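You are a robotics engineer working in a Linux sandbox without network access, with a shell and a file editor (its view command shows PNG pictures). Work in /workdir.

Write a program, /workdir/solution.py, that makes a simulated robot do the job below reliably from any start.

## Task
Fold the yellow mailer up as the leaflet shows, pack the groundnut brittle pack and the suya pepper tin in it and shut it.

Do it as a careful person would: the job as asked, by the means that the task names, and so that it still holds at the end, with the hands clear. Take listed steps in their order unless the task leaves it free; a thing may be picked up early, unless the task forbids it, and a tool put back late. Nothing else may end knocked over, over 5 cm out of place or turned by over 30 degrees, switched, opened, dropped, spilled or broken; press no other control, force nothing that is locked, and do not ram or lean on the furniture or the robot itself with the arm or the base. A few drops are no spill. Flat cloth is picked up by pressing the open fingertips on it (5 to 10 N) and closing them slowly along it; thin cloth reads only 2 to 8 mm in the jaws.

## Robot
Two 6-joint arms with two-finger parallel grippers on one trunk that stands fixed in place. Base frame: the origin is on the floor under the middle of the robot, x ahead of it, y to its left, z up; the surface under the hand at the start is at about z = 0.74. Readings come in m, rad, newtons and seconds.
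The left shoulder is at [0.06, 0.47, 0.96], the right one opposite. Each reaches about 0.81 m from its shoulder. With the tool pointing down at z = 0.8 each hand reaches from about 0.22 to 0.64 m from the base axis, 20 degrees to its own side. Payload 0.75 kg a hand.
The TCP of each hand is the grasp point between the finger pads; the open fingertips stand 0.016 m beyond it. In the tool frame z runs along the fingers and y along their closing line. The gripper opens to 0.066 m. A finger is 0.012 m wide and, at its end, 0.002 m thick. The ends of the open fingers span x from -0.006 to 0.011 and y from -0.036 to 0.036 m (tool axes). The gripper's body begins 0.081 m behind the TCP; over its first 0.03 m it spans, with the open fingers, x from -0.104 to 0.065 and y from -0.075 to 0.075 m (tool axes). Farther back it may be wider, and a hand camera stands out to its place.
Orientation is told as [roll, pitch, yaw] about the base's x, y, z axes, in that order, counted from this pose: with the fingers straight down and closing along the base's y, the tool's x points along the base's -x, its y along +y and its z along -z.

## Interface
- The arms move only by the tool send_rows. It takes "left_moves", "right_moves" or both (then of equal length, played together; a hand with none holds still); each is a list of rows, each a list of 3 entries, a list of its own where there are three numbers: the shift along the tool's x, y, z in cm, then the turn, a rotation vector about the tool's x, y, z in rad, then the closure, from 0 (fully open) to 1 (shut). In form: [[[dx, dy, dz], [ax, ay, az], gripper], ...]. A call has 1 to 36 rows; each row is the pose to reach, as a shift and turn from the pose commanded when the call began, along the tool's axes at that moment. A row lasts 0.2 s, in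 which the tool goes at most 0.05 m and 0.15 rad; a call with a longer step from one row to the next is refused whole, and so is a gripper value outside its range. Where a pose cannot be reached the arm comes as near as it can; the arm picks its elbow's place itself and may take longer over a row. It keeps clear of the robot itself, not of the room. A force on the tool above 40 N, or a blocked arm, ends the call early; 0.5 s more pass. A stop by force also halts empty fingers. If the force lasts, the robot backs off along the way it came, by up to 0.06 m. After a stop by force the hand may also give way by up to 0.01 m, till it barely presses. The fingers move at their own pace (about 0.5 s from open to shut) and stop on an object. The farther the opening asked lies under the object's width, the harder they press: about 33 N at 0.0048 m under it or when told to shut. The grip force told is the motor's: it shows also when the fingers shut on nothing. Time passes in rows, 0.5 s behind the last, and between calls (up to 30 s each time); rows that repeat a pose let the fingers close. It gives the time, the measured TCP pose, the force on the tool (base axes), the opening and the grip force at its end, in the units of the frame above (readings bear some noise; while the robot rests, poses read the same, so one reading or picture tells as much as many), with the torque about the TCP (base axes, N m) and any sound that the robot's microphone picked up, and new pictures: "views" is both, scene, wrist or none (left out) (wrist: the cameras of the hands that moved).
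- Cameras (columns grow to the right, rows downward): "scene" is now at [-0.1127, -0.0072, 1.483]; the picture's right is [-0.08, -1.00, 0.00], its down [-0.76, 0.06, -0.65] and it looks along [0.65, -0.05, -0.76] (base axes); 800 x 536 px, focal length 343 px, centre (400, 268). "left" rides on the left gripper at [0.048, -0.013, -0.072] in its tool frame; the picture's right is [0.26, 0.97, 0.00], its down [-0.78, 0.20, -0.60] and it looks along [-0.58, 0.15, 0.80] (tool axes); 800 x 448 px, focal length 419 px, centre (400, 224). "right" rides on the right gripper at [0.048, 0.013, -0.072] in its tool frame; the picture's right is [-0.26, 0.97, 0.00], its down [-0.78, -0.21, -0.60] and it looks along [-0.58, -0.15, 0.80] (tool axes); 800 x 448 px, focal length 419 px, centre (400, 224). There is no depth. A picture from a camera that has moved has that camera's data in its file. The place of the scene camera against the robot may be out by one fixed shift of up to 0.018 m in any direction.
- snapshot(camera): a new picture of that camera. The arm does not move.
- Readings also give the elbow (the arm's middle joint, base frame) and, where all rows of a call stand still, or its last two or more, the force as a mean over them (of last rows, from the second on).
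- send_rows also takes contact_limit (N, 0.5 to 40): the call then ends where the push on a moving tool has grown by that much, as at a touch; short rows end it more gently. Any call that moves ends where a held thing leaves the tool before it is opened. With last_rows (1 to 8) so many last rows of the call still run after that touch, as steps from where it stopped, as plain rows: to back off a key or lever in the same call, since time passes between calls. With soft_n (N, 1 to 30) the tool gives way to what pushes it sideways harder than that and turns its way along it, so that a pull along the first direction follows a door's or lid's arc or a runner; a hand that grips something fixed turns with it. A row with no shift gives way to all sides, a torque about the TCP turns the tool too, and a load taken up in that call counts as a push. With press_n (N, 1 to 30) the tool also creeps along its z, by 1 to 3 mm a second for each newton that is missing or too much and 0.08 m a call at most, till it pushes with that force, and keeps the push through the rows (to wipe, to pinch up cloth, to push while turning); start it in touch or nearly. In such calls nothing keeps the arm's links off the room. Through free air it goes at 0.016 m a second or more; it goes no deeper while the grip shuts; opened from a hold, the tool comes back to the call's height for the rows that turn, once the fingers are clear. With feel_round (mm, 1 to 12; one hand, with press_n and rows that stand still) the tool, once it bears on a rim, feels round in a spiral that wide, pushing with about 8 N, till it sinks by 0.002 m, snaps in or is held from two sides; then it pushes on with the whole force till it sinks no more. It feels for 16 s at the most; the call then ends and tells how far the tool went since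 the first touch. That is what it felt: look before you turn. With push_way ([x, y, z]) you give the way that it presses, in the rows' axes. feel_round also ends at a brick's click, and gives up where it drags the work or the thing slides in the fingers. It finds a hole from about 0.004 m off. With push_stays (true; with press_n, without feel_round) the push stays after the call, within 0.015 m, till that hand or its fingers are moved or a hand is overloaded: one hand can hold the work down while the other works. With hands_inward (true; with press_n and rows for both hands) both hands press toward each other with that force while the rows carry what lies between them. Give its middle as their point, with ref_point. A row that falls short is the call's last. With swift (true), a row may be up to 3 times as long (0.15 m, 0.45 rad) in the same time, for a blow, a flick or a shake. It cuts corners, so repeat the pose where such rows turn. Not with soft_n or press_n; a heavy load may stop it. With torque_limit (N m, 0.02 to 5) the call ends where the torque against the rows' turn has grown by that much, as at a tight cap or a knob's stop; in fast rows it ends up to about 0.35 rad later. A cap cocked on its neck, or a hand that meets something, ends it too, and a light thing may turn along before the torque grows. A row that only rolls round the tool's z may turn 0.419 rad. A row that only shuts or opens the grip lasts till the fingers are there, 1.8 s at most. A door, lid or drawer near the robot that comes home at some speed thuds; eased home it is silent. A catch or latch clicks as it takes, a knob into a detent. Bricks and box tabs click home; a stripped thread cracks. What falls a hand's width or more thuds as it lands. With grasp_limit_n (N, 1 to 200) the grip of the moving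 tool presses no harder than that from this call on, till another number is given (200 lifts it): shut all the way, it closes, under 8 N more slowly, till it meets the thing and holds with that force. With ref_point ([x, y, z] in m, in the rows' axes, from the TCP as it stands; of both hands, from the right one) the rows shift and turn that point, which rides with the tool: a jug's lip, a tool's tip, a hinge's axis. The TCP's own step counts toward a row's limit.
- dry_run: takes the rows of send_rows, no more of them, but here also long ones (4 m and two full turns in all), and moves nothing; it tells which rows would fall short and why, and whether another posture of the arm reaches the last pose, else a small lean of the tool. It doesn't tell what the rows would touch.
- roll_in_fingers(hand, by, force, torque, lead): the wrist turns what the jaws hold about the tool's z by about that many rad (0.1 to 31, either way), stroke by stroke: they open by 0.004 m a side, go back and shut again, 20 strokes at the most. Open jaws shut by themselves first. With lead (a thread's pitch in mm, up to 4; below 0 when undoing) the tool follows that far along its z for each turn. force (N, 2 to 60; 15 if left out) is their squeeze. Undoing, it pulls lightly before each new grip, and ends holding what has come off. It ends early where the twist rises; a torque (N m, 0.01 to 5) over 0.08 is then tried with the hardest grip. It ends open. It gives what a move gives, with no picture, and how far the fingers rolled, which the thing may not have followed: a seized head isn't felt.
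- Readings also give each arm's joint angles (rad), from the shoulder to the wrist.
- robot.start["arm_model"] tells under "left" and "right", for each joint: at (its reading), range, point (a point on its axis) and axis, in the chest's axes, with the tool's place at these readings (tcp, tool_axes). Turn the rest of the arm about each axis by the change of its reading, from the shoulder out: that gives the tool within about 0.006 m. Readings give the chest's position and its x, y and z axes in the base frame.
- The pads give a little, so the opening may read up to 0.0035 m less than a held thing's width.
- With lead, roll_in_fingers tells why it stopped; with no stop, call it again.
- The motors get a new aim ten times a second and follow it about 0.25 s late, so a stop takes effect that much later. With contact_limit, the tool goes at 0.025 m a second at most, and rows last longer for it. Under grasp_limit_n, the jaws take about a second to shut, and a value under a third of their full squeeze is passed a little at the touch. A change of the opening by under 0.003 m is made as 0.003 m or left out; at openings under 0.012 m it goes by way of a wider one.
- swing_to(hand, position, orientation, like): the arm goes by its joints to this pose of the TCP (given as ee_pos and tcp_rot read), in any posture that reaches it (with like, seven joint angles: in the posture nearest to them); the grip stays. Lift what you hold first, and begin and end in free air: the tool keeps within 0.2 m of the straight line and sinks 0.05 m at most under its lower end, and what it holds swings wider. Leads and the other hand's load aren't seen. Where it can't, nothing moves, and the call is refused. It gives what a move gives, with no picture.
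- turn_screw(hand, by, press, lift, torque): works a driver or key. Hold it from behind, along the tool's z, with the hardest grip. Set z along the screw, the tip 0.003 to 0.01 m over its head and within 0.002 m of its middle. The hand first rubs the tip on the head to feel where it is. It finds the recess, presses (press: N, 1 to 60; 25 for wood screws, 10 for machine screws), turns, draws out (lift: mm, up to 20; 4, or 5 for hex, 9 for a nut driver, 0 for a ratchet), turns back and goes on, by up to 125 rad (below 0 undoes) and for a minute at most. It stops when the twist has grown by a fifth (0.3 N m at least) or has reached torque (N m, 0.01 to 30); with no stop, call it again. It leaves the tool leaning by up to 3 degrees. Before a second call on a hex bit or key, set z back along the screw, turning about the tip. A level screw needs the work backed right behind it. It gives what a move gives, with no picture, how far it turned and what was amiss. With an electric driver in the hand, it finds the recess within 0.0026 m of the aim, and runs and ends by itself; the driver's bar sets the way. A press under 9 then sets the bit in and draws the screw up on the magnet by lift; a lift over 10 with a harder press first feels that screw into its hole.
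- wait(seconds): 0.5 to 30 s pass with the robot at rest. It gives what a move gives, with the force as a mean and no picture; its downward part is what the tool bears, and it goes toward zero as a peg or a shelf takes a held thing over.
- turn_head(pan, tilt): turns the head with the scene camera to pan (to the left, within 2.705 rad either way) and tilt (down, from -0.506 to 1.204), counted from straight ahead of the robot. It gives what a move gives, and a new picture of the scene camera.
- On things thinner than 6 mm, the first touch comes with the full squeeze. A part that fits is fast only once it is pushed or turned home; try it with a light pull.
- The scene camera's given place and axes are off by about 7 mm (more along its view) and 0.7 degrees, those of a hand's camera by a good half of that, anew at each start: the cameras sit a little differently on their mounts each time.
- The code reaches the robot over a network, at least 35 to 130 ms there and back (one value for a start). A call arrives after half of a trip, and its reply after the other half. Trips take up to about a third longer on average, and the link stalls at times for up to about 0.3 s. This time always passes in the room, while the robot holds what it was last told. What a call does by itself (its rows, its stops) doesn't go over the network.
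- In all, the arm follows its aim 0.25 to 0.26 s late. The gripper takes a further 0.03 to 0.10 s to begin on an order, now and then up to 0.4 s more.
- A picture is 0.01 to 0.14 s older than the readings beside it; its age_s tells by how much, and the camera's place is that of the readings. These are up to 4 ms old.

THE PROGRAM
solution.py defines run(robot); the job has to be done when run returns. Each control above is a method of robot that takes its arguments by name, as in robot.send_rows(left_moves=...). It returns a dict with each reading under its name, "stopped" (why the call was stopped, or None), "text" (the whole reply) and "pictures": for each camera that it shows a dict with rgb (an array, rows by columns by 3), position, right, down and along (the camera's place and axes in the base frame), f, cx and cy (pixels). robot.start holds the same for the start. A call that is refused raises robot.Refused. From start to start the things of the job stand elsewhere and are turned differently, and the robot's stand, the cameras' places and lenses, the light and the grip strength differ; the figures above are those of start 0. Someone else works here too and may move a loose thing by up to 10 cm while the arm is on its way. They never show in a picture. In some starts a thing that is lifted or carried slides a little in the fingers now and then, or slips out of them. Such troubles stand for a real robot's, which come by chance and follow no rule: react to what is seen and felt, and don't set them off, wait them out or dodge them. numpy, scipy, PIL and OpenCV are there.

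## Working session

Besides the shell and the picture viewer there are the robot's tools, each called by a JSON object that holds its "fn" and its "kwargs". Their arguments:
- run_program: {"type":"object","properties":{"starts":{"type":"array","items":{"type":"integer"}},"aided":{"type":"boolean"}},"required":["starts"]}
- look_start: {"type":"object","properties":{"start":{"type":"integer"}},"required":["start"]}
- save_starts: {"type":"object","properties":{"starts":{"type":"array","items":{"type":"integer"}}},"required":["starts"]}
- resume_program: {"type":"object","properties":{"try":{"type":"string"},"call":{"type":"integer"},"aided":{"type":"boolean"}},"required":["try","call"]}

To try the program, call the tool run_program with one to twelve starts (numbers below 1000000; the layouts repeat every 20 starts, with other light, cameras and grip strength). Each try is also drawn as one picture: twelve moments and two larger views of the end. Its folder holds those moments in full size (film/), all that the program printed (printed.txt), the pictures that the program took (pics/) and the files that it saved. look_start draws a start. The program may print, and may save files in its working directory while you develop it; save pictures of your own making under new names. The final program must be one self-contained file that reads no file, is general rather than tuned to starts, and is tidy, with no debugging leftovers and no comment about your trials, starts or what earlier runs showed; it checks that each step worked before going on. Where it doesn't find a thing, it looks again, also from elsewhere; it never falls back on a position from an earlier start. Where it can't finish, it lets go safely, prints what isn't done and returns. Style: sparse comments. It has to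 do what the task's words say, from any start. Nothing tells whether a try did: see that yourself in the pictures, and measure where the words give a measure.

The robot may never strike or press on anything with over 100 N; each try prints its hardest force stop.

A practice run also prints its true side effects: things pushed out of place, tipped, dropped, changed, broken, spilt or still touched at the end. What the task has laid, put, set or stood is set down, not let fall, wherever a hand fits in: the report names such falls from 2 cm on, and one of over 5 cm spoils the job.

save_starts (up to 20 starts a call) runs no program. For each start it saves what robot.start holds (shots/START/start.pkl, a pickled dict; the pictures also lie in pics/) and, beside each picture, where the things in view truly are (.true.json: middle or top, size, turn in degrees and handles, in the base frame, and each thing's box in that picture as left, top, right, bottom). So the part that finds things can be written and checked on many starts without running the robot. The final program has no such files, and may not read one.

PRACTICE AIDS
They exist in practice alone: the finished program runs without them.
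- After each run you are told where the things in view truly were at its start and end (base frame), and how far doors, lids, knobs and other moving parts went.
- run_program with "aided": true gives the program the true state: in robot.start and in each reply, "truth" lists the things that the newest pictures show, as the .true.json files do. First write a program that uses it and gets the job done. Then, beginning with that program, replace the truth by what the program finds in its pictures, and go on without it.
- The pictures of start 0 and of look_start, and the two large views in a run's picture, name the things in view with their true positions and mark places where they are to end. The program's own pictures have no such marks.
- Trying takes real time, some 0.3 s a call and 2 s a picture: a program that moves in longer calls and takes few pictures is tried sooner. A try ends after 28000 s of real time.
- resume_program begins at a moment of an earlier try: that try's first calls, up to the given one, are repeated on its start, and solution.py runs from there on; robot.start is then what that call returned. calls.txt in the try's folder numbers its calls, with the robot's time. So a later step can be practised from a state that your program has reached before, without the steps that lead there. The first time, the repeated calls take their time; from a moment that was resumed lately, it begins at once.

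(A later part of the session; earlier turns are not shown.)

{"fn": "run_program", "kwargs": {"starts": [4,6,10,0], "aided": true}}

```text
start 4: the program ran to its end; ended at 96 s after 42 calls; force stops 0; side effects: none; picture: runs/051_start4/film.png
truly, at the start (base frame, m): yellow mailer middle [0.277, 0.084, 0.741], turned -101.0 degrees; groundnut brittle pack middle [0.599, -0.177, 0.749], turned 88.0 degrees; yellow mailer inside top [0.281, 0.083, 0.743], turned -101.0 degrees; suya pepper tin middle [0.473, 0.272, 0.749], turned -44.0 degrees; yellow mailer left wall top middle [0.309, 0.248, 0.741], turned to 0.0 degrees (shut 90.0, open 0.0); yellow mailer left outer wall middle [0.302, 0.212, 0.741], turned to -0.0 degrees (shut 90.0, open 0.0); yellow mailer left inner wall middle [0.316, 0.282, 0.741], turned to 0.0 degrees (shut 90.0, open 0.0); yellow mailer left back ear middle [0.389, 0.185, 0.741], turned to 0.0 degrees (shut 90.0, open 0.0); yellow mailer left front ear middle [0.212, 0.22, 0.741], turned to -0.0 degrees (shut 90.0, open 0.0); yellow mailer left lid wing middle [0.477, 0.157, 0.741], turned to 0.0 degrees (shut 90.0, open 0.0); yellow mailer back wall middle [0.366, 0.066, 0.741], turned to -0.0 degrees (shut 90.0, open 0.0); yellow mailer front wall middle [0.187, 0.102, 0.741], turned to 0.0 degrees (shut 90.0, open 0.0); yellow mailer lid middle [0.455, 0.048, 0.741], turned to -0.0 degrees (shut 90.0, open 0.0); yellow mailer tuck flap middle [0.539, 0.032, 0.741], turned to -0.0 degrees (shut 90.0, open 0.0); yellow mailer right back ear middle [0.341, -0.053, 0.741], turned to 0.0 degrees (shut 90.0, open 0.0); yellow mailer right outer wall middle [0.251, -0.045, 0.741], turned to -0.0 degrees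 (shut 90.0, open 0.0)
truly, at the end (base frame, m): yellow mailer middle [0.346, 0.002, 0.742], turned -89.0 degrees; groundnut brittle pack middle [0.39, -0.459, 0.749], turned 88.0 degrees; yellow mailer inside top [0.35, 0.002, 0.743], turned -89.0 degrees; suya pepper tin middle [0.389, 0.459, 0.749], turned -31.0 degrees; yellow mailer left inner wall middle [0.341, 0.204, 0.742], turned to 0.0 degrees (shut 90.0, open 0.0); yellow mailer right inner wall middle [0.351, -0.2, 0.742], turned to 0.0 degrees (shut 90.0, open 0.0); yellow mailer left wall top middle [0.342, 0.168, 0.742], turned to 0.2 degrees (shut 90.0, open 0.0); yellow mailer right wall top middle [0.35, -0.165, 0.742], turned to 0.0 degrees (shut 90.0, open 0.0); yellow mailer left outer wall middle [0.342, 0.133, 0.741], turned to -0.0 degrees (shut 90.0, open 0.0); yellow mailer right outer wall middle [0.349, -0.129, 0.742], turned to 0.0 degrees (shut 90.0, open 0.0); yellow mailer right front ear middle [0.259, -0.122, 0.742], turned to 0.0 degrees (shut 90.0, open 0.0); yellow mailer left front ear middle [0.253, 0.121, 0.742], turned to 0.0 degrees (shut 90.0, open 0.0); yellow mailer left back ear middle [0.433, 0.125, 0.742], turned to 0.1 degrees (shut 90.0, open 0.0); yellow mailer right back ear middle [0.439, -0.117, 0.741], turned to -0.0 degrees (shut 90.0, open 0.0); yellow mailer left lid wing middle [0.525, 0.117, 0.742], turned to 0.0 degrees (shut 90.0, open 0.0); yellow mailer right lid wing middle [0.531, -0.105, 0.742], turned to 0.0 degrees (shut 90.0, open 0.0)
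truly, parts that move: yellow mailer left wall top turns from 90 (shut) to 0 (open) degrees: 0 at the start, 0 to 0.2 on the way, 0.2 at the end; yellow mailer left outer wall turns from 90 (shut) to 0 (open) degrees: -0 at the start, -0 to -0 on the way, -0 at the end; yellow mailer left inner wall turns from 90 (shut) to 0 (open) degrees: 0 at the start, 0 to 0 on the way, 0 at the end; yellow mailer left back ear turns from 90 (shut) to 0 (open) degrees: 0 at the start, 0 to 0.1 on the way, 0.1 at the end; yellow mailer left front ear turns from 90 (shut) to 0 (open) degrees: -0 at the start, -0 to -0 on the way, 0 at the end; yellow mailer left lid wing turns from 90 (shut) to 0 (open) degrees: 0 at the start, 0 to 0 on the way, 0 at the end; yellow mailer back wall turns from 90 (shut) to 0 (open) degrees: -0 at the start, -0 to -0 on the way, -0 at the end; yellow mailer front wall turns from 90 (shut) to 0 (open) degrees: 0 at the start, 0 to 0 on the way, 0 at the end
The mailer is folded, packed and shut.

start 6: the program ran to its end; ended at 100 s after 47 calls; force stops 0; side effects: none; picture: runs/051_start6/film.png
truly, at the start (base frame, m): yellow mailer middle [0.289, 0.003, 0.741], turned -95.0 degrees; groundnut brittle pack middle [0.474, -0.292, 0.749], turned 38.0 degrees; yellow mailer inside top [0.293, 0.003, 0.743], turned -95.0 degrees; suya pepper tin middle [0.467, 0.274, 0.749], turned 111.0 degrees; yellow mailer right back ear middle [0.369, -0.125, 0.741], turned to 0.0 degrees (shut 90.0, open 0.0); yellow mailer right inner wall middle [0.273, -0.198, 0.741], turned to 0.0 degrees (shut 90.0, open 0.0); yellow mailer right wall top middle [0.276, -0.163, 0.741], turned to 0.0 degrees (shut 90.0, open 0.0);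 yellow mailer right outer wall middle [0.278, -0.127, 0.741], turned to -0.0 degrees (shut 90.0, open 0.0); yellow mailer right lid wing middle [0.461, -0.122, 0.741], turned to 0.0 degrees (shut 90.0, open 0.0); yellow mailer left outer wall middle [0.3, 0.134, 0.741], turned to -0.0 degrees (shut 90.0, open 0.0); yellow mailer left wall top middle [0.303, 0.17, 0.741], turned to 0.0 degrees (shut 90.0, open 0.0); yellow mailer left inner wall middle [0.306, 0.205, 0.741], turned to 0.0 degrees (shut 90.0, open 0.0); yellow mailer left back ear middle [0.389, 0.117, 0.741], turned to 0.0 degrees (shut 90.0, open 0.0); yellow mailer left front ear middle [0.209, 0.132, 0.741], turned to -0.0 degrees (shut 90.0, open 0.0); yellow mailer back wall middle [0.381, -0.004, 0.741], turned to -0.0 degrees (shut 90.0, open 0.0); yellow mailer lid middle [0.47, -0.012, 0.741], turned to -0.0 degrees (shut 90.0, open 0.0)
truly, at the end (base frame, m): yellow mailer middle [0.347, -0.035, 0.742], turned -94.0 degrees; groundnut brittle pack middle [0.4, -0.454, 0.749], turned 38.0 degrees; yellow mailer inside top [0.351, -0.036, 0.743], turned -94.0 degrees; suya pepper tin middle [0.395, 0.458, 0.749], turned 121.0 degrees; yellow mailer right inner wall middle [0.331, -0.237, 0.742], turned to 0.0 degrees (shut 90.0, open 0.0); yellow mailer right wall top middle [0.334, -0.202, 0.742], turned to 0.2 degrees (shut 90.0, open 0.0); yellow mailer right outer wall middle [0.336, -0.166, 0.741], turned to -0.0 degrees (shut 90.0, open 0.0); yellow mailer left inner wall middle [0.363, 0.166, 0.742], turned to 0.0 degrees (shut 90.0, open 0.0); yellow mailer right back ear middle [0.427, -0.163, 0.742], turned to 0.0 degrees (shut 90.0, open 0.0); yellow mailer right front ear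 middle [0.247, -0.149, 0.742], turned to 0.0 degrees (shut 90.0, open 0.0); yellow mailer left wall top middle [0.36, 0.131, 0.742], turned to 0.2 degrees (shut 90.0, open 0.0); yellow mailer left outer wall middle [0.357, 0.095, 0.741], turned to -0.0 degrees (shut 90.0, open 0.0); yellow mailer left front ear middle [0.266, 0.092, 0.742], turned to 0.0 degrees (shut 90.0, open 0.0); yellow mailer right lid wing middle [0.519, -0.161, 0.742], turned to 0.0 degrees (shut 90.0, open 0.0); yellow mailer left back ear middle [0.446, 0.078, 0.742], turned to 0.0 degrees (shut 90.0, open 0.0); yellow mailer back wall middle [0.438, -0.043, 0.741], turned to -0.0 degrees (shut 90.0, open 0.0)
truly, parts that move: yellow mailer right back ear turns from 90 (shut) to 0 (open) degrees: 0 at the start, 0 to 0 on the way, 0 at the end; yellow mailer right inner wall turns from 90 (shut) to 0 (open) degrees: 0 at the start, 0 to 0 on the way, 0 at the end; yellow mailer right wall top turns from 90 (shut) to 0 (open) degrees: 0 at the start, 0 to 0.2 on the way, 0.2 at the end; yellow mailer right outer wall turns from 90 (shut) to 0 (open) degrees: -0 at the start, -0 to -0 on the way, -0 at the end; yellow mailer right lid wing turns from 90 (shut) to 0 (open) degrees: 0 at the start, 0 to 0 on the way, 0 at the end; yellow mailer left outer wall turns from 90 (shut) to 0 (open) degrees: -0 at the start, -0 to -0 on the way, -0 at the end; yellow mailer left wall top turns from 90 (shut) to 0 (open) degrees: 0 at the start, 0 to 0.2 on the way, 0.2 at the end; yellow mailer left inner wall turns from 90 (shut) to 0 (open) degrees: 0 at the start, 0 to 0 on the way, 0 at the end
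The mailer is folded, packed and shut.

start 10: the program ran to its end; ended at 93 s after 42 calls; force stops 0; side effects: none; picture: runs/051_start10/film.png
truly, at the start (base frame, m): yellow mailer middle [0.324, -0.113, 0.741], turned -106.0 degrees; groundnut brittle pack middle [0.439, -0.325, 0.749], turned 133.0 degrees; yellow mailer inside top [0.328, -0.114, 0.743], turned -106.0 degrees; suya pepper tin middle [0.427, 0.196, 0.749], turned -99.0 degrees; yellow mailer left wall top middle [0.371, 0.047, 0.741], turned to 0.0 degrees (shut 90.0, open 0.0); yellow mailer left outer wall middle [0.361, 0.012, 0.741], turned to -0.0 degrees (shut 90.0, open 0.0); yellow mailer left inner wall middle [0.381, 0.081, 0.741], turned to 0.0 degrees (shut 90.0, open 0.0); yellow mailer left front ear middle [0.271, 0.028, 0.741], turned to -0.0 degrees (shut 90.0, open 0.0); yellow mailer left back ear middle [0.445, -0.022, 0.741], turned to 0.0 degrees (shut 90.0, open 0.0); yellow mailer front wall middle [0.236, -0.088, 0.741], turned to 0.0 degrees (shut 90.0, open 0.0); yellow mailer back wall middle [0.412, -0.139, 0.741], turned to -0.0 degrees (shut 90.0, open 0.0); yellow mailer right back ear middle [0.376, -0.255, 0.741], turned to 0.0 degrees (shut 90.0, open 0.0); yellow mailer left lid wing middle [0.53, -0.058, 0.741], turned to 0.0 degrees (shut 90.0, open 0.0); yellow mailer right outer wall middle [0.287, -0.239, 0.741], turned to -0.0 degrees (shut 90.0, open 0.0); yellow mailer right wall top middle [0.277, -0.273, 0.741], turned to 0.0 degrees (shut 90.0, open 0.0); yellow mailer right inner wall middle [0.267, -0.307, 0.741], turned to 0.0 degrees (shut 90.0, open 0.0)
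truly, at the end (base frame, m): yellow mailer middle [0.354, -0.017, 0.742], turned -92.0 degrees; groundnut brittle pack middle [0.394, -0.464, 0.749], turned 110.0 degrees; yellow mailer inside top [0.358, -0.017, 0.743], turned -92.0 degrees; suya pepper tin middle [0.396, 0.453, 0.749], turned -89.0 degrees; yellow mailer right inner wall middle [0.347, -0.219, 0.742], turned to -0.0 degrees (shut 90.0, open 0.0); yellow mailer left inner wall middle [0.361, 0.185, 0.742], turned to 0.0 degrees (shut 90.0, open 0.0); yellow mailer right wall top middle [0.348, -0.183, 0.742], turned to 0.2 degrees (shut 90.0, open 0.0); yellow mailer left wall top middle [0.36, 0.15, 0.741], turned to 0.0 degrees (shut 90.0, open 0.0); yellow mailer right outer wall middle [0.349, -0.148, 0.741], turned to -0.0 degrees (shut 90.0, open 0.0); yellow mailer right front ear middle [0.26, -0.135, 0.742], turned to 0.1 degrees (shut 90.0, open 0.0); yellow mailer left outer wall middle [0.358, 0.114, 0.741], turned to -0.0 degrees (shut 90.0, open 0.0); yellow mailer right back ear middle [0.44, -0.141, 0.742], turned to 0.0 degrees (shut 90.0, open 0.0); yellow mailer left front ear middle [0.268, 0.108, 0.742], turned to 0.0 degrees (shut 90.0, open 0.0); yellow mailer left back ear middle [0.448, 0.101, 0.742], turned to 0.0 degrees (shut 90.0, open 0.0); yellow mailer right lid wing middle [0.532, -0.134, 0.742], turned to 0.0 degrees (shut 90.0, open 0.0); yellow mailer left lid wing middle [0.54, 0.088, 0.742], turned to 0.0 degrees (shut 90.0, open 0.0)
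truly, parts that move: yellow mailer left wall top turns from 90 (shut) to 0 (open) degrees: 0 at the start, 0 to 0 on the way, 0 at the end; yellow mailer left outer wall turns from 90 (shut) to 0 (open) degrees: -0 at the start, -0 to -0 on the way, -0 at the end; yellow mailer left inner wall turns from 90 (shut) to 0 (open) degrees: 0 at the start, 0 to 0 on the way, 0 at the end; yellow mailer left front ear turns from 90 (shut) to 0 (open) degrees: -0 at the start, -0 to -0 on the way, 0 at the end; yellow mailer left back ear turns from 90 (shut) to 0 (open) degrees: 0 at the start, 0 to 0 on the way, 0 at the end; yellow mailer front wall turns from 90 (shut) to 0 (open) degrees: 0 at the start, 0 to 0 on the way, 0 at the end; yellow mailer back wall turns from 90 (shut) to 0 (open) degrees: -0 at the start, -0 to -0 on the way, -0 at the end; yellow mailer right back ear turns from 90 (shut) to 0 (open) degrees: 0 at the start, 0 to 0 on the way, 0 at the end
The mailer is folded, packed and shut.

start 0: the program ran to its end; ended at 106 s after 47 calls; force stops 0; side effects: none; picture: runs/051_start0/film.png
truly, at the start (base frame, m): yellow mailer middle [0.38, -0.142, 0.741], turned -28.0 degrees; groundnut brittle pack middle [0.423, -0.402, 0.749], turned 6.0 degrees; yellow mailer inside top [0.382, -0.139, 0.743], turned -28.0 degrees; suya pepper tin middle [0.564, 0.239, 0.749], turned -50.0 degrees; yellow mailer front wall middle [0.338, -0.223, 0.741], turned to 0.0 degrees (shut 90.0, open 0.0); yellow mailer right front ear middle [0.445, -0.279, 0.741], turned to -0.0 degrees (shut 90.0, open 0.0); yellow mailer left front ear middle [0.231, -0.165, 0.741], turned to -0.0 degrees (shut 90.0, open 0.0); yellow mailer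 left back ear middle [0.316, -0.006, 0.741], turned to 0.0 degrees (shut 90.0, open 0.0); yellow mailer right outer wall middle [0.496, -0.204, 0.741], turned to -0.0 degrees (shut 90.0, open 0.0); yellow mailer left lid wing middle [0.368, 0.07, 0.741], turned to 0.0 degrees (shut 90.0, open 0.0); yellow mailer left outer wall middle [0.265, -0.081, 0.741], turned to -0.0 degrees (shut 90.0, open 0.0); yellow mailer left wall top middle [0.233, -0.064, 0.741], turned to 0.0 degrees (shut 90.0, open 0.0); yellow mailer left inner wall middle [0.202, -0.048, 0.741], turned to 0.0 degrees (shut 90.0, open 0.0); yellow mailer right wall top middle [0.528, -0.221, 0.741], turned to 0.0 degrees (shut 90.0, open 0.0); yellow mailer back wall middle [0.423, -0.061, 0.741], turned to -0.0 degrees (shut 90.0, open 0.0); yellow mailer right inner wall middle [0.559, -0.237, 0.741], turned to 0.0 degrees (shut 90.0, open 0.0)
truly, at the end (base frame, m): yellow mailer middle [0.352, -0.003, 0.742], turned -92.0 degrees; groundnut brittle pack middle [0.395, -0.46, 0.749], turned 6.0 degrees; yellow mailer inside top [0.356, -0.003, 0.743], turned -92.0 degrees; suya pepper tin middle [0.402, 0.452, 0.749], turned 0.0 degrees; yellow mailer right inner wall middle [0.346, -0.205, 0.742], turned to 0.0 degrees (shut 90.0, open 0.0); yellow mailer left inner wall middle [0.357, 0.199, 0.742], turned to 0.0 degrees (shut 90.0, open 0.0); yellow mailer right wall top middle [0.347, -0.17, 0.742], turned to 0.1 degrees (shut 90.0, open 0.0); yellow mailer left wall top middle [0.356, 0.164, 0.742], turned to 0.2 degrees (shut 90.0, open 0.0); yellow mailer right outer wall middle [0.348, -0.134, 0.742], turned to -0.0 degrees (shut 90.0, open 0.0); yellow mailer left outer wall middle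 [0.355, 0.128, 0.742], turned to -0.0 degrees (shut 90.0, open 0.0); yellow mailer left front ear middle [0.265, 0.121, 0.742], turned to 0.0 degrees (shut 90.0, open 0.0); yellow mailer right front ear middle [0.258, -0.122, 0.742], turned to 0.0 degrees (shut 90.0, open 0.0); yellow mailer right back ear middle [0.439, -0.126, 0.742], turned to 0.0 degrees (shut 90.0, open 0.0); yellow mailer left back ear middle [0.445, 0.116, 0.742], turned to 0.0 degrees (shut 90.0, open 0.0); yellow mailer right lid wing middle [0.531, -0.119, 0.742], turned to 0.0 degrees (shut 90.0, open 0.0); yellow mailer left lid wing middle [0.537, 0.104, 0.742], turned to 0.0 degrees (shut 90.0, open 0.0)
truly, parts that move: yellow mailer front wall turns from 90 (shut) to 0 (open) degrees: 0 at the start, 0 to 0 on the way, 0 at the end; yellow mailer right front ear turns from 90 (shut) to 0 (open) degrees: -0 at the start, -0 to -0 on the way, 0 at the end; yellow mailer left front ear turns from 90 (shut) to 0 (open) degrees: -0 at the start, -0 to -0 on the way, 0 at the end; yellow mailer left back ear turns from 90 (shut) to 0 (open) degrees: 0 at the start, 0 to 0 on the way, 0 at the end; yellow mailer right outer wall turns from 90 (shut) to 0 (open) degrees: -0 at the start, -0 to -0 on the way, -0 at the end; yellow mailer left lid wing turns from 90 (shut) to 0 (open) degrees: 0 at the start, 0 to 0 on the way, 0 at the end; yellow mailer left outer wall turns from 90 (shut) to 0 (open) degrees: -0 at the start, -0 to -0 on the way, -0 at the end; yellow mailer left wall top turns from 90 (shut) to 0 (open) degrees: 0 at the start, 0 to 0.2 on the way, 0.2 at the end
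The mailer is folded, packed and shut.
```

```bash
cd /workdir; ls runs | tail -8; ./lg 051_start4 200 | head -120
```

```text
047_start12
048_start12
049_start12
050_start12
051_start0
051_start10
051_start4
051_start6
1 survey:3   
2 survey:3   
blank 0.75801396 [ 268.   84. -102.]
4 survey:8   
5 survey:8   
6 survey:8   
7 survey:8   
8 survey:8   
9 survey:8   
10 survey:8   
11 rest:3   
blank 0.757773 [ 268.   84. -102.]
mount [ 50.52 -12.1  -69.18] 1.0
mount [ 47.86   9.51 -76.73] 1.0
cal [1.55 0.66 2.37 1.07 0.43 1.03 0.82 1.59 0.39 1.26 0.86 0.47 1.76 0.87] [-1.19 -0.09  0.69  0.64 -2.24 -0.84 -0.03  0.01 -0.26 -0.38  0.03  0.12 -2.72  0.19 -0.75  2.61 -1.44  0.62 -0.36  0.28  0.
cal [1.56 0.65 2.37 1.1  0.43 1.03 0.81 1.58 0.39 1.27 0.87 0.48 1.76 0.87] [-1.19 -0.09  0.69  0.64 -2.24 -0.84 -0.02  0.02 -0.26 -0.38  0.03  0.12 -2.71  0.18 -0.75  2.61 -1.44  0.62 -0.38  0.29  0.
surveyed [ 287.04   85.93 -101.41] err [10.04  1.93 -0.41] head [13.43  1.1   1.03  0.03 -0.23 -0.07] [array([-0.55, -0.04,  0.47,  1.1 , -3.85, -1.93]), array([-1.24,  0.08, -0.51,  4.49, -2.48,  1.4
== checkpoint 1 call 12 t 32.6 clicks 0
  scene  tin [488. 275.   0.] share 0.35 d(4.6 0.6 0) z0 tilt0
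  scene pack [ 609. -175.  -90.] share 0.62 d(0.3 -0.0 2) z0 tilt0
  scene  tin [488. 274.   0.] share 0.35 d(4.8 0.4 0) z0 tilt0
16 take_up:6 |L p(-254 170 120) e(-1 1 0) F(-1 -7 -1) w66   
17 take_up:7 |L p(-254 169 66) e(-2 -0 -0) F(0 1 3) w66   
  wrist  tin [484. 271.   0.] share 0.11 d(0.8 -3.1 0) z0 tilt0
18 take_up:15 |L p(-220 155 6) e(-0 -1 -0) F(0 1 3) w66   
19 take_up:16 |L p(-220 155 5) e(-0 -2 -1) F(-0 1 4) w51   
20 set_down:7 |L p(-385 37 16) e(-1 -1 -0) F(-0 1 2) w51   
21 set_down:10 |L p(-385 37 5) e(-1 -1 -1) F(-0 -1 4) w51   
22 set_down:11 |L p(-385 36 5) e(-1 -1 -1) F(1 2 0) w64   
23 set_down:12 |L p(-386 40 113) e(-1 2 2) F(-0 -0 -3) w64   
24 rest:3   
  scene  tin [400. 454.   0.] share 0.30 d(1.1 -6.8 0) z0 tilt0
25 handle:2 |L p(-248 -5 193) e(-0 1 3) F(-0 1 -3) w64   
  scene pack [ 608. -175.  -94.] share 0.62 d(-0.7 0.1 -2) z0 tilt0
27 take_up:6 |R p(246 368 121) e(2 -1 1) F(4 -7 -0) w66   
28 take_up:7 |R p(252 366 57) e(1 -1 1) F(-0 1 2) w66   
  wrist pack [ 610. -171.  -92.] share 0.75 d(1.3 4.1 0) z0 tilt0
29 take_up:15 |R p(188 373 13) e(3 4 6) F(9 -12 9) w66   
30 take_up:16 |R p(184 373 11) e(-1 4 5) F(6 -8 7) w46   
31 set_down:7 |R p(506 219 16) e(1 1 -1) F(-0 -1 2) w46   
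32 set_down:10 |R p(506 219 12) e(1 0 5) F(2 -11 23) w46   
33 set_down:11 |R p(506 223 13) e(0 5 6) F(2 -7 21) w55   
34 set_down:12 |R p(565 207 95) e(1 2 2) F(-1 -0 -5) w55   
35 rest:3   
  scene pack [ 400. -455.  -91.] share 0.60 d(0.4 1.9 1) z0 tilt0
36 handle:2 |R p(400 124 191) e(0 0 1) F(3 -3 -1) w66   
== checkpoint 2 call 36 t 82.3 clicks 0
goal [354.   0. -90.]
38 slide:15 |L p(-132 -3 11) e(-1 -3 -1) F(1 2 2) w0 |R p(126 88 11) e(4 -2 -1) F(3 -1 2) w0   
  look1 r0 q0.95 (287 86 -101) d(-0.3 0.1 -0.0) 
39 slide:18 |L p(-132 -2 3) e(-1 -2 -1) F(-1 -3 13) w0 |R p(125 87 4) e(3 -2 -1) F(6 -3 16) w0   
40 slide:23 |L p(-51 62 2) e(-3 0 -2) F(-7 -8 13) w0 |R p(172 202 4) e(-5 -7 -1) F(3 -9 12) w0   # M(345 3 741)y-89 t0 
41 slide:25 |L p(-116 6 36) e(2 1 1) F(1 0 -5) w0 |R p(130 105 35) e(-2 2 0) F(-2 2 -4) w0   # M(346 2 742)y-89 t0 
42 rest:3   
  look1 r0 q0.93 (356 4 -89) d(-0.0 -0.2 0.7) 
== checkpoint 3 call 42 t 95.6 clicks 0
```

```bash
cd /workdir; wc src/*.py; cat src/c_task.py src/f_run.py src/dbg.py
```

```text
  285  1550 12137 src/a_core.py
  139  1087  7888 src/b2_fit.py
   69   498  3928 src/b3_goods.py
  283  1929 14531 src/b_vision.py
  148   764  6969 src/c_task.py
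  356  2439 19838 src/d_fold.py
  129   549  7806 src/dbg.py
  242  1586 12661 src/e_pack.py
   26   116  1079 src/f_run.py
 1677 10518 86837 total


# ---------------------------------------------------------------- finding things and keeping track of them

SURVEY = ((-20, 200, 860, -60, 0, 0), (60, 170, 840, -110, 20, 10), (-30, 150, 830, -20, 20, -10), (110, 150, 850, -150, 15, 15),
          (0, 130, 820, -80, 40, 0), (-50, 140, 850, 15, 5, 0), (20, 120, 810, -125, 30, -10))


class Watcher(Rig):
    """Knows where the mailer lies and how far each crease is folded."""

    def __init__(self, robot):
        super().__init__(robot)
        self.head = np.zeros(6)
        self.box = None
        self.angles = dict.fromkeys(NAMES[1:], 0.0)

    def frame(self, arm):
        """Makers of points, directions and tool orientations in the mailer's axes, with x toward the arm's own side."""
        def way(*v):
            return self.box.R @ (np.hstack(v) * [-arm.side, 1, 1])

        def at(*p):
            return self.box.origin + way(*p)

        def hand(outward, lidward, camera):
            z = -way(tan(outward), tan(lidward), 1)
            return axes(z, np.cross(z, way(cos(camera), sin(camera), 0)))

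        return at, way, hand

    def rest(self, *arms, views="none"):
        for arm in arms or self.arms:
            arm.finger = 0
        self.move({arm: [To(*arm.rest_pose, arm.grip * arm.holds, 0 * Z)] for arm in arms or self.arms}, step=45, swivel=8.5, views=views)

    def withdraw(self):
        """Lets go of the card and takes both hands away, from wherever they are."""
        for arm in sorted(self.arms, key=lambda a: -a.aim[0][2]):
            p, R = arm.aim
            back = p - R[:, 2] * np.clip(930 - p[2], 0, 50)
            for path in ([To(grip=arm.grip if arm.holds else min(arm.grip, 0.6), load=0 * Z)],
                         [To(back), To(vec(*back[:2], max(back[2], 890)))]):
                with suppress(Stopped):
                    self.go(arm, *path, step=15, rest=2)
            self.swing(arm, *arm.rest_pose)

    def scene(self):
        """The scene camera's view: the picture of the last move if that is still unused, or a new one."""
        picture = self.pictures.pop("scene", None) or self.robot.snapshot(camera="scene")["pictures"]["scene"]
        view = View(picture)
        view.R, view.t = shifted((view.R, view.t), self.head)
        return view

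    def hand_view(self, arm):
        picture = self.pictures.pop(arm.name, None) or self.robot.snapshot(camera=arm.name)["pictures"][arm.name]
        return View(picture, arm.camera(arm.joints), 3)

    def look(self, unsure=None):
        """Finds the mailer anew, and the unsure creases' angles between their bounds. Gives how far it has moved."""
        unsure = unsure or {}
        views = [self.scene()] + [self.hand_view(arm) for arm in self.arms if arm.name in self.pictures]
        best = (0, None, None)
        for reach, enough in ((0, 0.8), (35, 0.6), (130, 0.5)):
            place, angles = self.box, dict(self.angles)
            if reach:
                place = search_place(views[0], place, angles, reach)
            for _ in range(1 + bool(unsure)):
                for name, bounds in unsure.items():
                    angles[name] = search_angle(views, place, angles, name, *bounds)
                place, fitted, quality = fit_mailer(views, place, angles, dict.fromkeys(unsure, 8))
                angles.update({name: fitted[name] for name in unsure})
            best = max(best, (quality, place, angles), key=lambda found: found[0])
            if best[0] > enough:
                moved = np.linalg.norm(best[1].points(BASE) - self.box.points(BASE), axis=1).max()
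                LOG.looked(self, best, reach, views, unsure)  #DBG
                _, self.box, self.angles = best
                return moved
        LOG.looked(self, best, -1, views, unsure)  #DBG
        raise Stopped("the mailer is not to be made out")

    def confirm(self):
        """Looks once more just before a touch, as the mailer may have been moved meanwhile."""
        if self.look() > 15:
            raise Stopped("the mailer has been moved")

    def look_again(self, unsure):
        """Looks with the hands at rest, and if that fails, with their cameras too."""
        for pose in (None, SURVEY[0], SURVEY[3]):
            with suppress(Stopped):
                if pose:
                    self.move({arm: [To(*self.viewpoint(arm, self.box, pose, 130))] for arm in self.arms}, step=40, views="both")
                return self.look(unsure)
        raise Failed("the mailer is not to be made out")

    def until(self, done, unsure, step, *args, tries=4):
        """Does a step that works on the unsure creases, and does it over till the pictures show that it has worked."""
        for _ in range(tries):
            if done():
                return
            try:
                step(*args)
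                self.rest(views="scene")
            except Stopped as reason:
                LOG("STOPPED", reason)  #DBG
                self.withdraw()
            if unsure is not None:
                self.look_again(unsure)
        if not done():
            raise Failed("it did not work in %d tries" % tries)

    def viewpoint(self, arm, place, pose, higher=0):
        x, y, z, yaw, inward, forward = pose
        middle = place.at(0, 40, 0)
        return (vec(0.5 * (middle[0] + 350) + x, 0.5 * middle[1] + arm.side * y, z + higher),
                turn(X, -arm.side * inward) @ turn(Y, -forward) @ turn(Z, arm.side * yaw) @ DOWN)

    def find_blank(self):
        for pan, tilt in ((0.0, 0.95), (0.3, 0.85), (-0.3, 0.85)):
            self.take(self.robot.turn_head(pan=pan, tilt=tilt))
            overview = self.scene()
            score, place = search_blank(overview)
            LOG("blank", score, place.values)  #DBG
            if score > 0.6:
                return overview, place
        raise Failed("no flat blank is to be seen")

    def survey(self):
        """Finds the blank, and by it how the arms and the cameras truly stand."""
        for arm in self.arms:
            self.swing(arm, *arm.rest_pose)
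        overview, place = self.find_blank()
        for _ in range(3):
            taken = {arm: [] for arm in self.arms}
            for pose in SURVEY:
                self.move({arm: [To(*self.viewpoint(arm, place, pose))] for arm in self.arms}, step=35, swivel=8, rest=1, views="wrist")
                for arm in self.arms:
                    taken[arm].append((arm.joints, self.pictures.pop(arm.name)))
            self.rest()
            before, (overview, place) = place, self.find_blank()
            if np.abs(place.values - before.values).max() < 7:
                self.box = calibrate_arms(taken, place)
                reported = overview.R, overview.t
                fit_blank(overview, self.box, (16, 12, 8, 5, 3, 2))
                self.head = difference((overview.R, overview.t), reported)
                LOG.surveyed(self)  #DBG
                return
        raise Failed("the blank does not lie still")


def run(robot):
    job = Packer(robot)
    job = LOG.begin(job)  #DBG
    steps = [("find the blank", job.survey),
             ("make room", job.make_room),
             ("lay the blank straight", job.place_blank),
             ("raise the front wall", job.front_wall),
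             ("fold the ears in", job.ears),
             ("raise the back wall and roll one side in", job.back_and_side),
             ("roll the other side in", job.other_side),
             ("pack the goods", job.pack),
             ("fold the lid's wings and flap", job.lid_flaps),
             ("shut the lid", job.shut)]
    for number, (name, step) in enumerate(steps):
        if LOG.skip(job, number): continue  #DBG
        try:
            step()
        except (Failed, Stopped, robot.Refused) as reason:
            LOG("FAILED", name, reason)  #DBG
            job.give_up()
            print("Could not %s: %s. Not done: %s." % (name, reason, "; ".join(name for name, _ in steps[number:])))
            return
    LOG.skip(job, 10)  #DBG
    print("The mailer is folded, packed and shut.")
import pickle, base64
SHORT={'front wall':'F','back wall':'B','lid':'lid','tuck flap':'tuck','left front ear':'lfe','right front ear':'rfe','left back ear':'lbe','right back ear':'rbe','left outer wall':'lo','left wall top':'lt','left inner wall':'li','right outer wall':'ro','right wall top':'rt','right inner wall':'ri','left lid wing':'lw','right lid wing':'rw'}
class Log:
    def __init__(s): s.seen={}; s.f=None; s.place=None; s.n=0; s.tag=''; s.T={}; s.last=''; s.warn=set(); s.A=None; s.H={}; s.gap={}; s.lim=8
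    def __call__(s,*a):
        if s.f is None: s.f=open('log.txt','w')
        print(*a,file=s.f); s.f.flush()
    def truth(s,r):
        for t in r.get('truth',[]) or []: s.T[t['name']]=t
        T=s.T; o=''
        if 'yellow mailer' in T:
            m=T['yellow mailer']; o+='M(%d %d %d)y%d t%d '%(*[round(v*1000) for v in m['centre']],m['yaw'],m['tilt'])
        for k,v in SHORT.items():
            if 'yellow mailer '+k in T:
                a=round(T['yellow mailer '+k]['now'])
                if abs(a-s.seen.get(v,0))>=1: o+='%s=%d '%(v,a); s.seen[v]=a
        h=o.split('t',1)[0]
        if h==s.last: o=o.split(' ',4)[-1]
        s.last=h; return '# '+o if o else ''
    def angles(s): return s.A if s.A is not None else {k[14:]:v['now'] for k,v in s.T.items() if 'now' in v}
    def clear(s,arm,p,R,grip):
        H={k:s.place.local(v@R.T+p) for k,v in hand_points(arm.side,grip).items()}; s.H[arm.name]=H
        for k,v in gaps(H,s.angles()).items(): s.gap[arm.name[0]+':'+k]=min(v,s.gap.get(arm.name[0]+':'+k,99))
        if len(s.H)==2:
            from scipy.spatial import cKDTree
            a,b=[np.vstack(list(h.values()))[::3] for h in s.H.values()]; s.gap['hands']=min(s.gap.get('hands',99),cKDTree(a).query(b,distance_upper_bound=60)[0].min()-15)
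    def reach(s,arm,q,p,R,grip=1.):
        s.grip=grip
        e=np.linalg.norm(arm.chain(q)[0]-p)
        if e>1 or (q<arm.limits[:,0]+.03).any() or (q>arm.limits[:,1]-.05).any() or q[2]<0.3: s.warn.add('REACH %s %.0f %s'%(arm.name,e,np.round(q,1)))
        P=GB@R.T+p
        d=np.hypot(np.maximum(P[:,0]-172,0),np.maximum(P[:,2]-833,0)).min()
        if d<14: s.warn.add('DECK %s %.0f'%(arm.name,d))
        if s.place is not None and CLEAR: s.clear(arm,p,R,s.grip)
        if P[:,2].min()<746: s.warn.add('TABLE %s %.0f'%(arm.name,P[:,2].min()-740))
    def note(s,rig,arms):
        r=rig.reply; f=lambda v:' '.join('%.0f'%x for x in v)
        fr=sys._getframe(2)
        while fr.f_code.co_name in('go','both','move'): fr=fr.f_back
        t='%d %s:%d '%(getattr(rig.robot,'n',0),fr.f_code.co_name,fr.f_lineno-fr.f_code.co_firstlineno)
        s.place=rig.box; B=s.place.R if s.place else np.eye(3); c=s.place.origin if s.place else 0
        for a in arms:
            if fr.f_code.co_name in('rest','survey'): continue
            p=a.pose()[0]; t+='|%s p(%s) e(%s) F(%s) w%.0f '%(a.name[0].upper(),f((p-c)@B),f((p-a.aim[0])@B),f(vec(*r[a.name+'_wrist_force'])@B),a.width)
        if r.get('stopped'): t+='STOP '+str(r['stopped'])[:200]
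        ex=[l for l in r['text'].split('\n') if not l.startswith(('left_','right_','clock','chest','head','left joints','right joints','stop'))]
        t+=' '.join('%s=%.0f'%(k,v) for k,v in s.gap.items() if v<(2 if 'fing' in k else s.lim)); s.gap={}
        if s.warn: t+=' '+' '.join({w[:4]:w for w in sorted(s.warn,reverse=True)}.values()); s.warn=set()
        s(t,' '.join(ex)[:200],s.truth(r))
    def snap(s,job):
        if SNAP: s('snap',s.truth(job.robot.snapshot(camera='scene')))
    def surveyed(s,job):
        s.err=job.box.values-s.true_place().values if s.T else 0*Z
        s('surveyed',job.box.values,'err',s.err,'head',job.head*[1,1,1,57,57,57],[np.degrees(a.offset) for a in job.arms])
    def looked(s,job,best,reach,views,unsure):
        q,P,A=best
        if P is None: return s('  LOOK nothing')
        t='  look%d r%d q%.2f (%.0f %.0f %.0f) '%(len(views),reach,q,*P.values)
        if s.T:
            d=P.values-s.true_place().values-s.err; t+='d(%.1f %.1f %.1f) '%(*(np.r_[d[:2],0]@P.R)[:2],(d[2]+180)%360-180); a=s.angles()
        s(t+' '.join('%s=%.0f'%(SHORT[k],A[k])+('/%.0f'%a[k] if s.T else '') for k in unsure))
        if s.T: pickle.dump((job.box.values,job.angles,unsure,[(v.R,v.t,v.zoom,v.f,v.centre,cv2.imencode('.png',v.rgb)[1]) for v in views],s.true_place().values+s.err,a),open('look_%03d.pkl'%job.robot.n,'wb'))
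    def found(s,good,share,place=None):
        t='  %s %s %s share %.2f '%('wrist' if place else 'scene',good.name[-4:],(place or good.place).values.round(),share); m=s.T.get(good.name[4:])
        if m:
            d=(place or good.place).values-[m['centre'][0]*1000,m['centre'][1]*1000,m['yaw']]-s.err; t+='d(%.1f %.1f %.0f) z%.0f tilt%d'%(d[0],d[1],0 if good.round else (d[2]+90)%180-90,m['centre'][2]*1000-749,m['tilt'])
        s(t)
    def begin(s,job):
        robot=job.robot; s.err=0*Z
        if BLOB:
            n,st,s.T,s.err=pickle.loads(base64.b64decode(BLOB)); job.__dict__.update(st); job.robot=Counted(robot,n); job.pictures={}
        else: job.robot=Counted(robot); s.truth(robot.start)
        return job
    def skip(s,job,number):
        if FIRST<number<=LAST+1:
            st={k:v for k,v in job.__dict__.items() if k not in('robot','reply','pictures')}
            pickle.dump((job.robot.n,st,s.T,s.err),open('state_%d.pkl'%number,'wb')); s('== checkpoint',number,'call',job.robot.n,'t',job.reply['clock'],'clicks',job.clicks)
        return not FIRST<=number<=LAST
    def true_place(s):
        m=s.T['yellow mailer']; return Place(m['centre'][0]*1000,m['centre'][1]*1000,m['yaw'])
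LOG=Log()
GB=np.array([(x,y,z) for xs,ys,zs in (((-24,24),(-75,75),(-81,-112)),((41,63),(-25,25),(-69,-91)),((-104,-60),(-25,25),(-105,-160))) for x in xs for y in ys for z in zs],float)
np.set_printoptions(precision=2,suppress=True,linewidth=200)


class Counted:
    def __init__(s,robot,n=0): s._r=robot; s.n=n; s.start=robot.start; s.Refused=robot.Refused
    def __getattr__(s,k):
        f=getattr(s._r,k)
        def g(**kw):
            r=f(**kw); s.n+=1
            if k in('snapshot','turn_head'):
                for t in r.get('truth',[]) or []: LOG.T[t['name']]=t
            return r
        return g
import sys,types
def _reg():
    m=types.ModuleType('sol'); sys.modules['sol']=m
    for k,v in list(globals().items()):
        if isinstance(v,type) and k in ('Arm','Place','Good'): v.__module__='sol'; setattr(m,k,v)



def _box(x,y,z,st=9):
    g=[np.linspace(a,b,max(2,int(abs(b-a)/st)+1)) for a,b in (x,y,z)]
    P=np.stack(np.meshgrid(*g),-1).reshape(-1,3)
    return P[sum((P[:,i]==g[i][0])|(P[:,i]==g[i][-1]) for i in range(3))>0]
_HP={}
def hand_points(side,grip):
    k=(side,round(grip,1))
    if k not in _HP:
        F=[]
        for z in np.arange(6,-81,-6.):
            f=min(1,(16-z)/65); P=_box((-2-22*f,8+18*f),(6*f,2.2+26*f),(z,z),6)+[0,33*(1-k[1]),0]; F+=[P,P*[1,-1,1]]
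        _HP[k]={'fing':np.vstack(F),'rail':_box((-24,24),(-75,75),(-112,-81)),'cam':_box((24,63),(-14*side-11,-14*side+11),(-91,-69)),
                'hous':np.r_[_box((-104,-60),(-25,25),(-160,-105)),_box((-60,-24),(-15,15),(-150,-115))],'wrist':_box((-28,28),(-30,30),(-215,-112),14)}
    return _HP[k]
_SD={}
def gaps(H,angles):
    if not _SD:
        for n,pn in PANELS.items():
            m=np.zeros((700,700),np.uint8); cv2.fillPoly(m,[np.int32(np.round(np.array(pn[3])+[350,250]))],1); _SD[n]=cv2.distanceTransform(1-m,cv2.DIST_L2,5)
    out={}
    for n,(R,t) in fold(angles).items():
        for k,P in H.items():
            Q=(P-t)@R; ij=np.clip(np.int32(Q[:,:2]+[350.5,250.5]),0,699)
            d=np.hypot(_SD[n][ij[:,1],ij[:,0]],np.maximum(abs(Q[:,2]-1.5)-1.5,0)).min()
            if k!='fing' or d<2 and LOG.A is not None: out[k+'/'+SHORT.get(n,n)]=d
    return out
```

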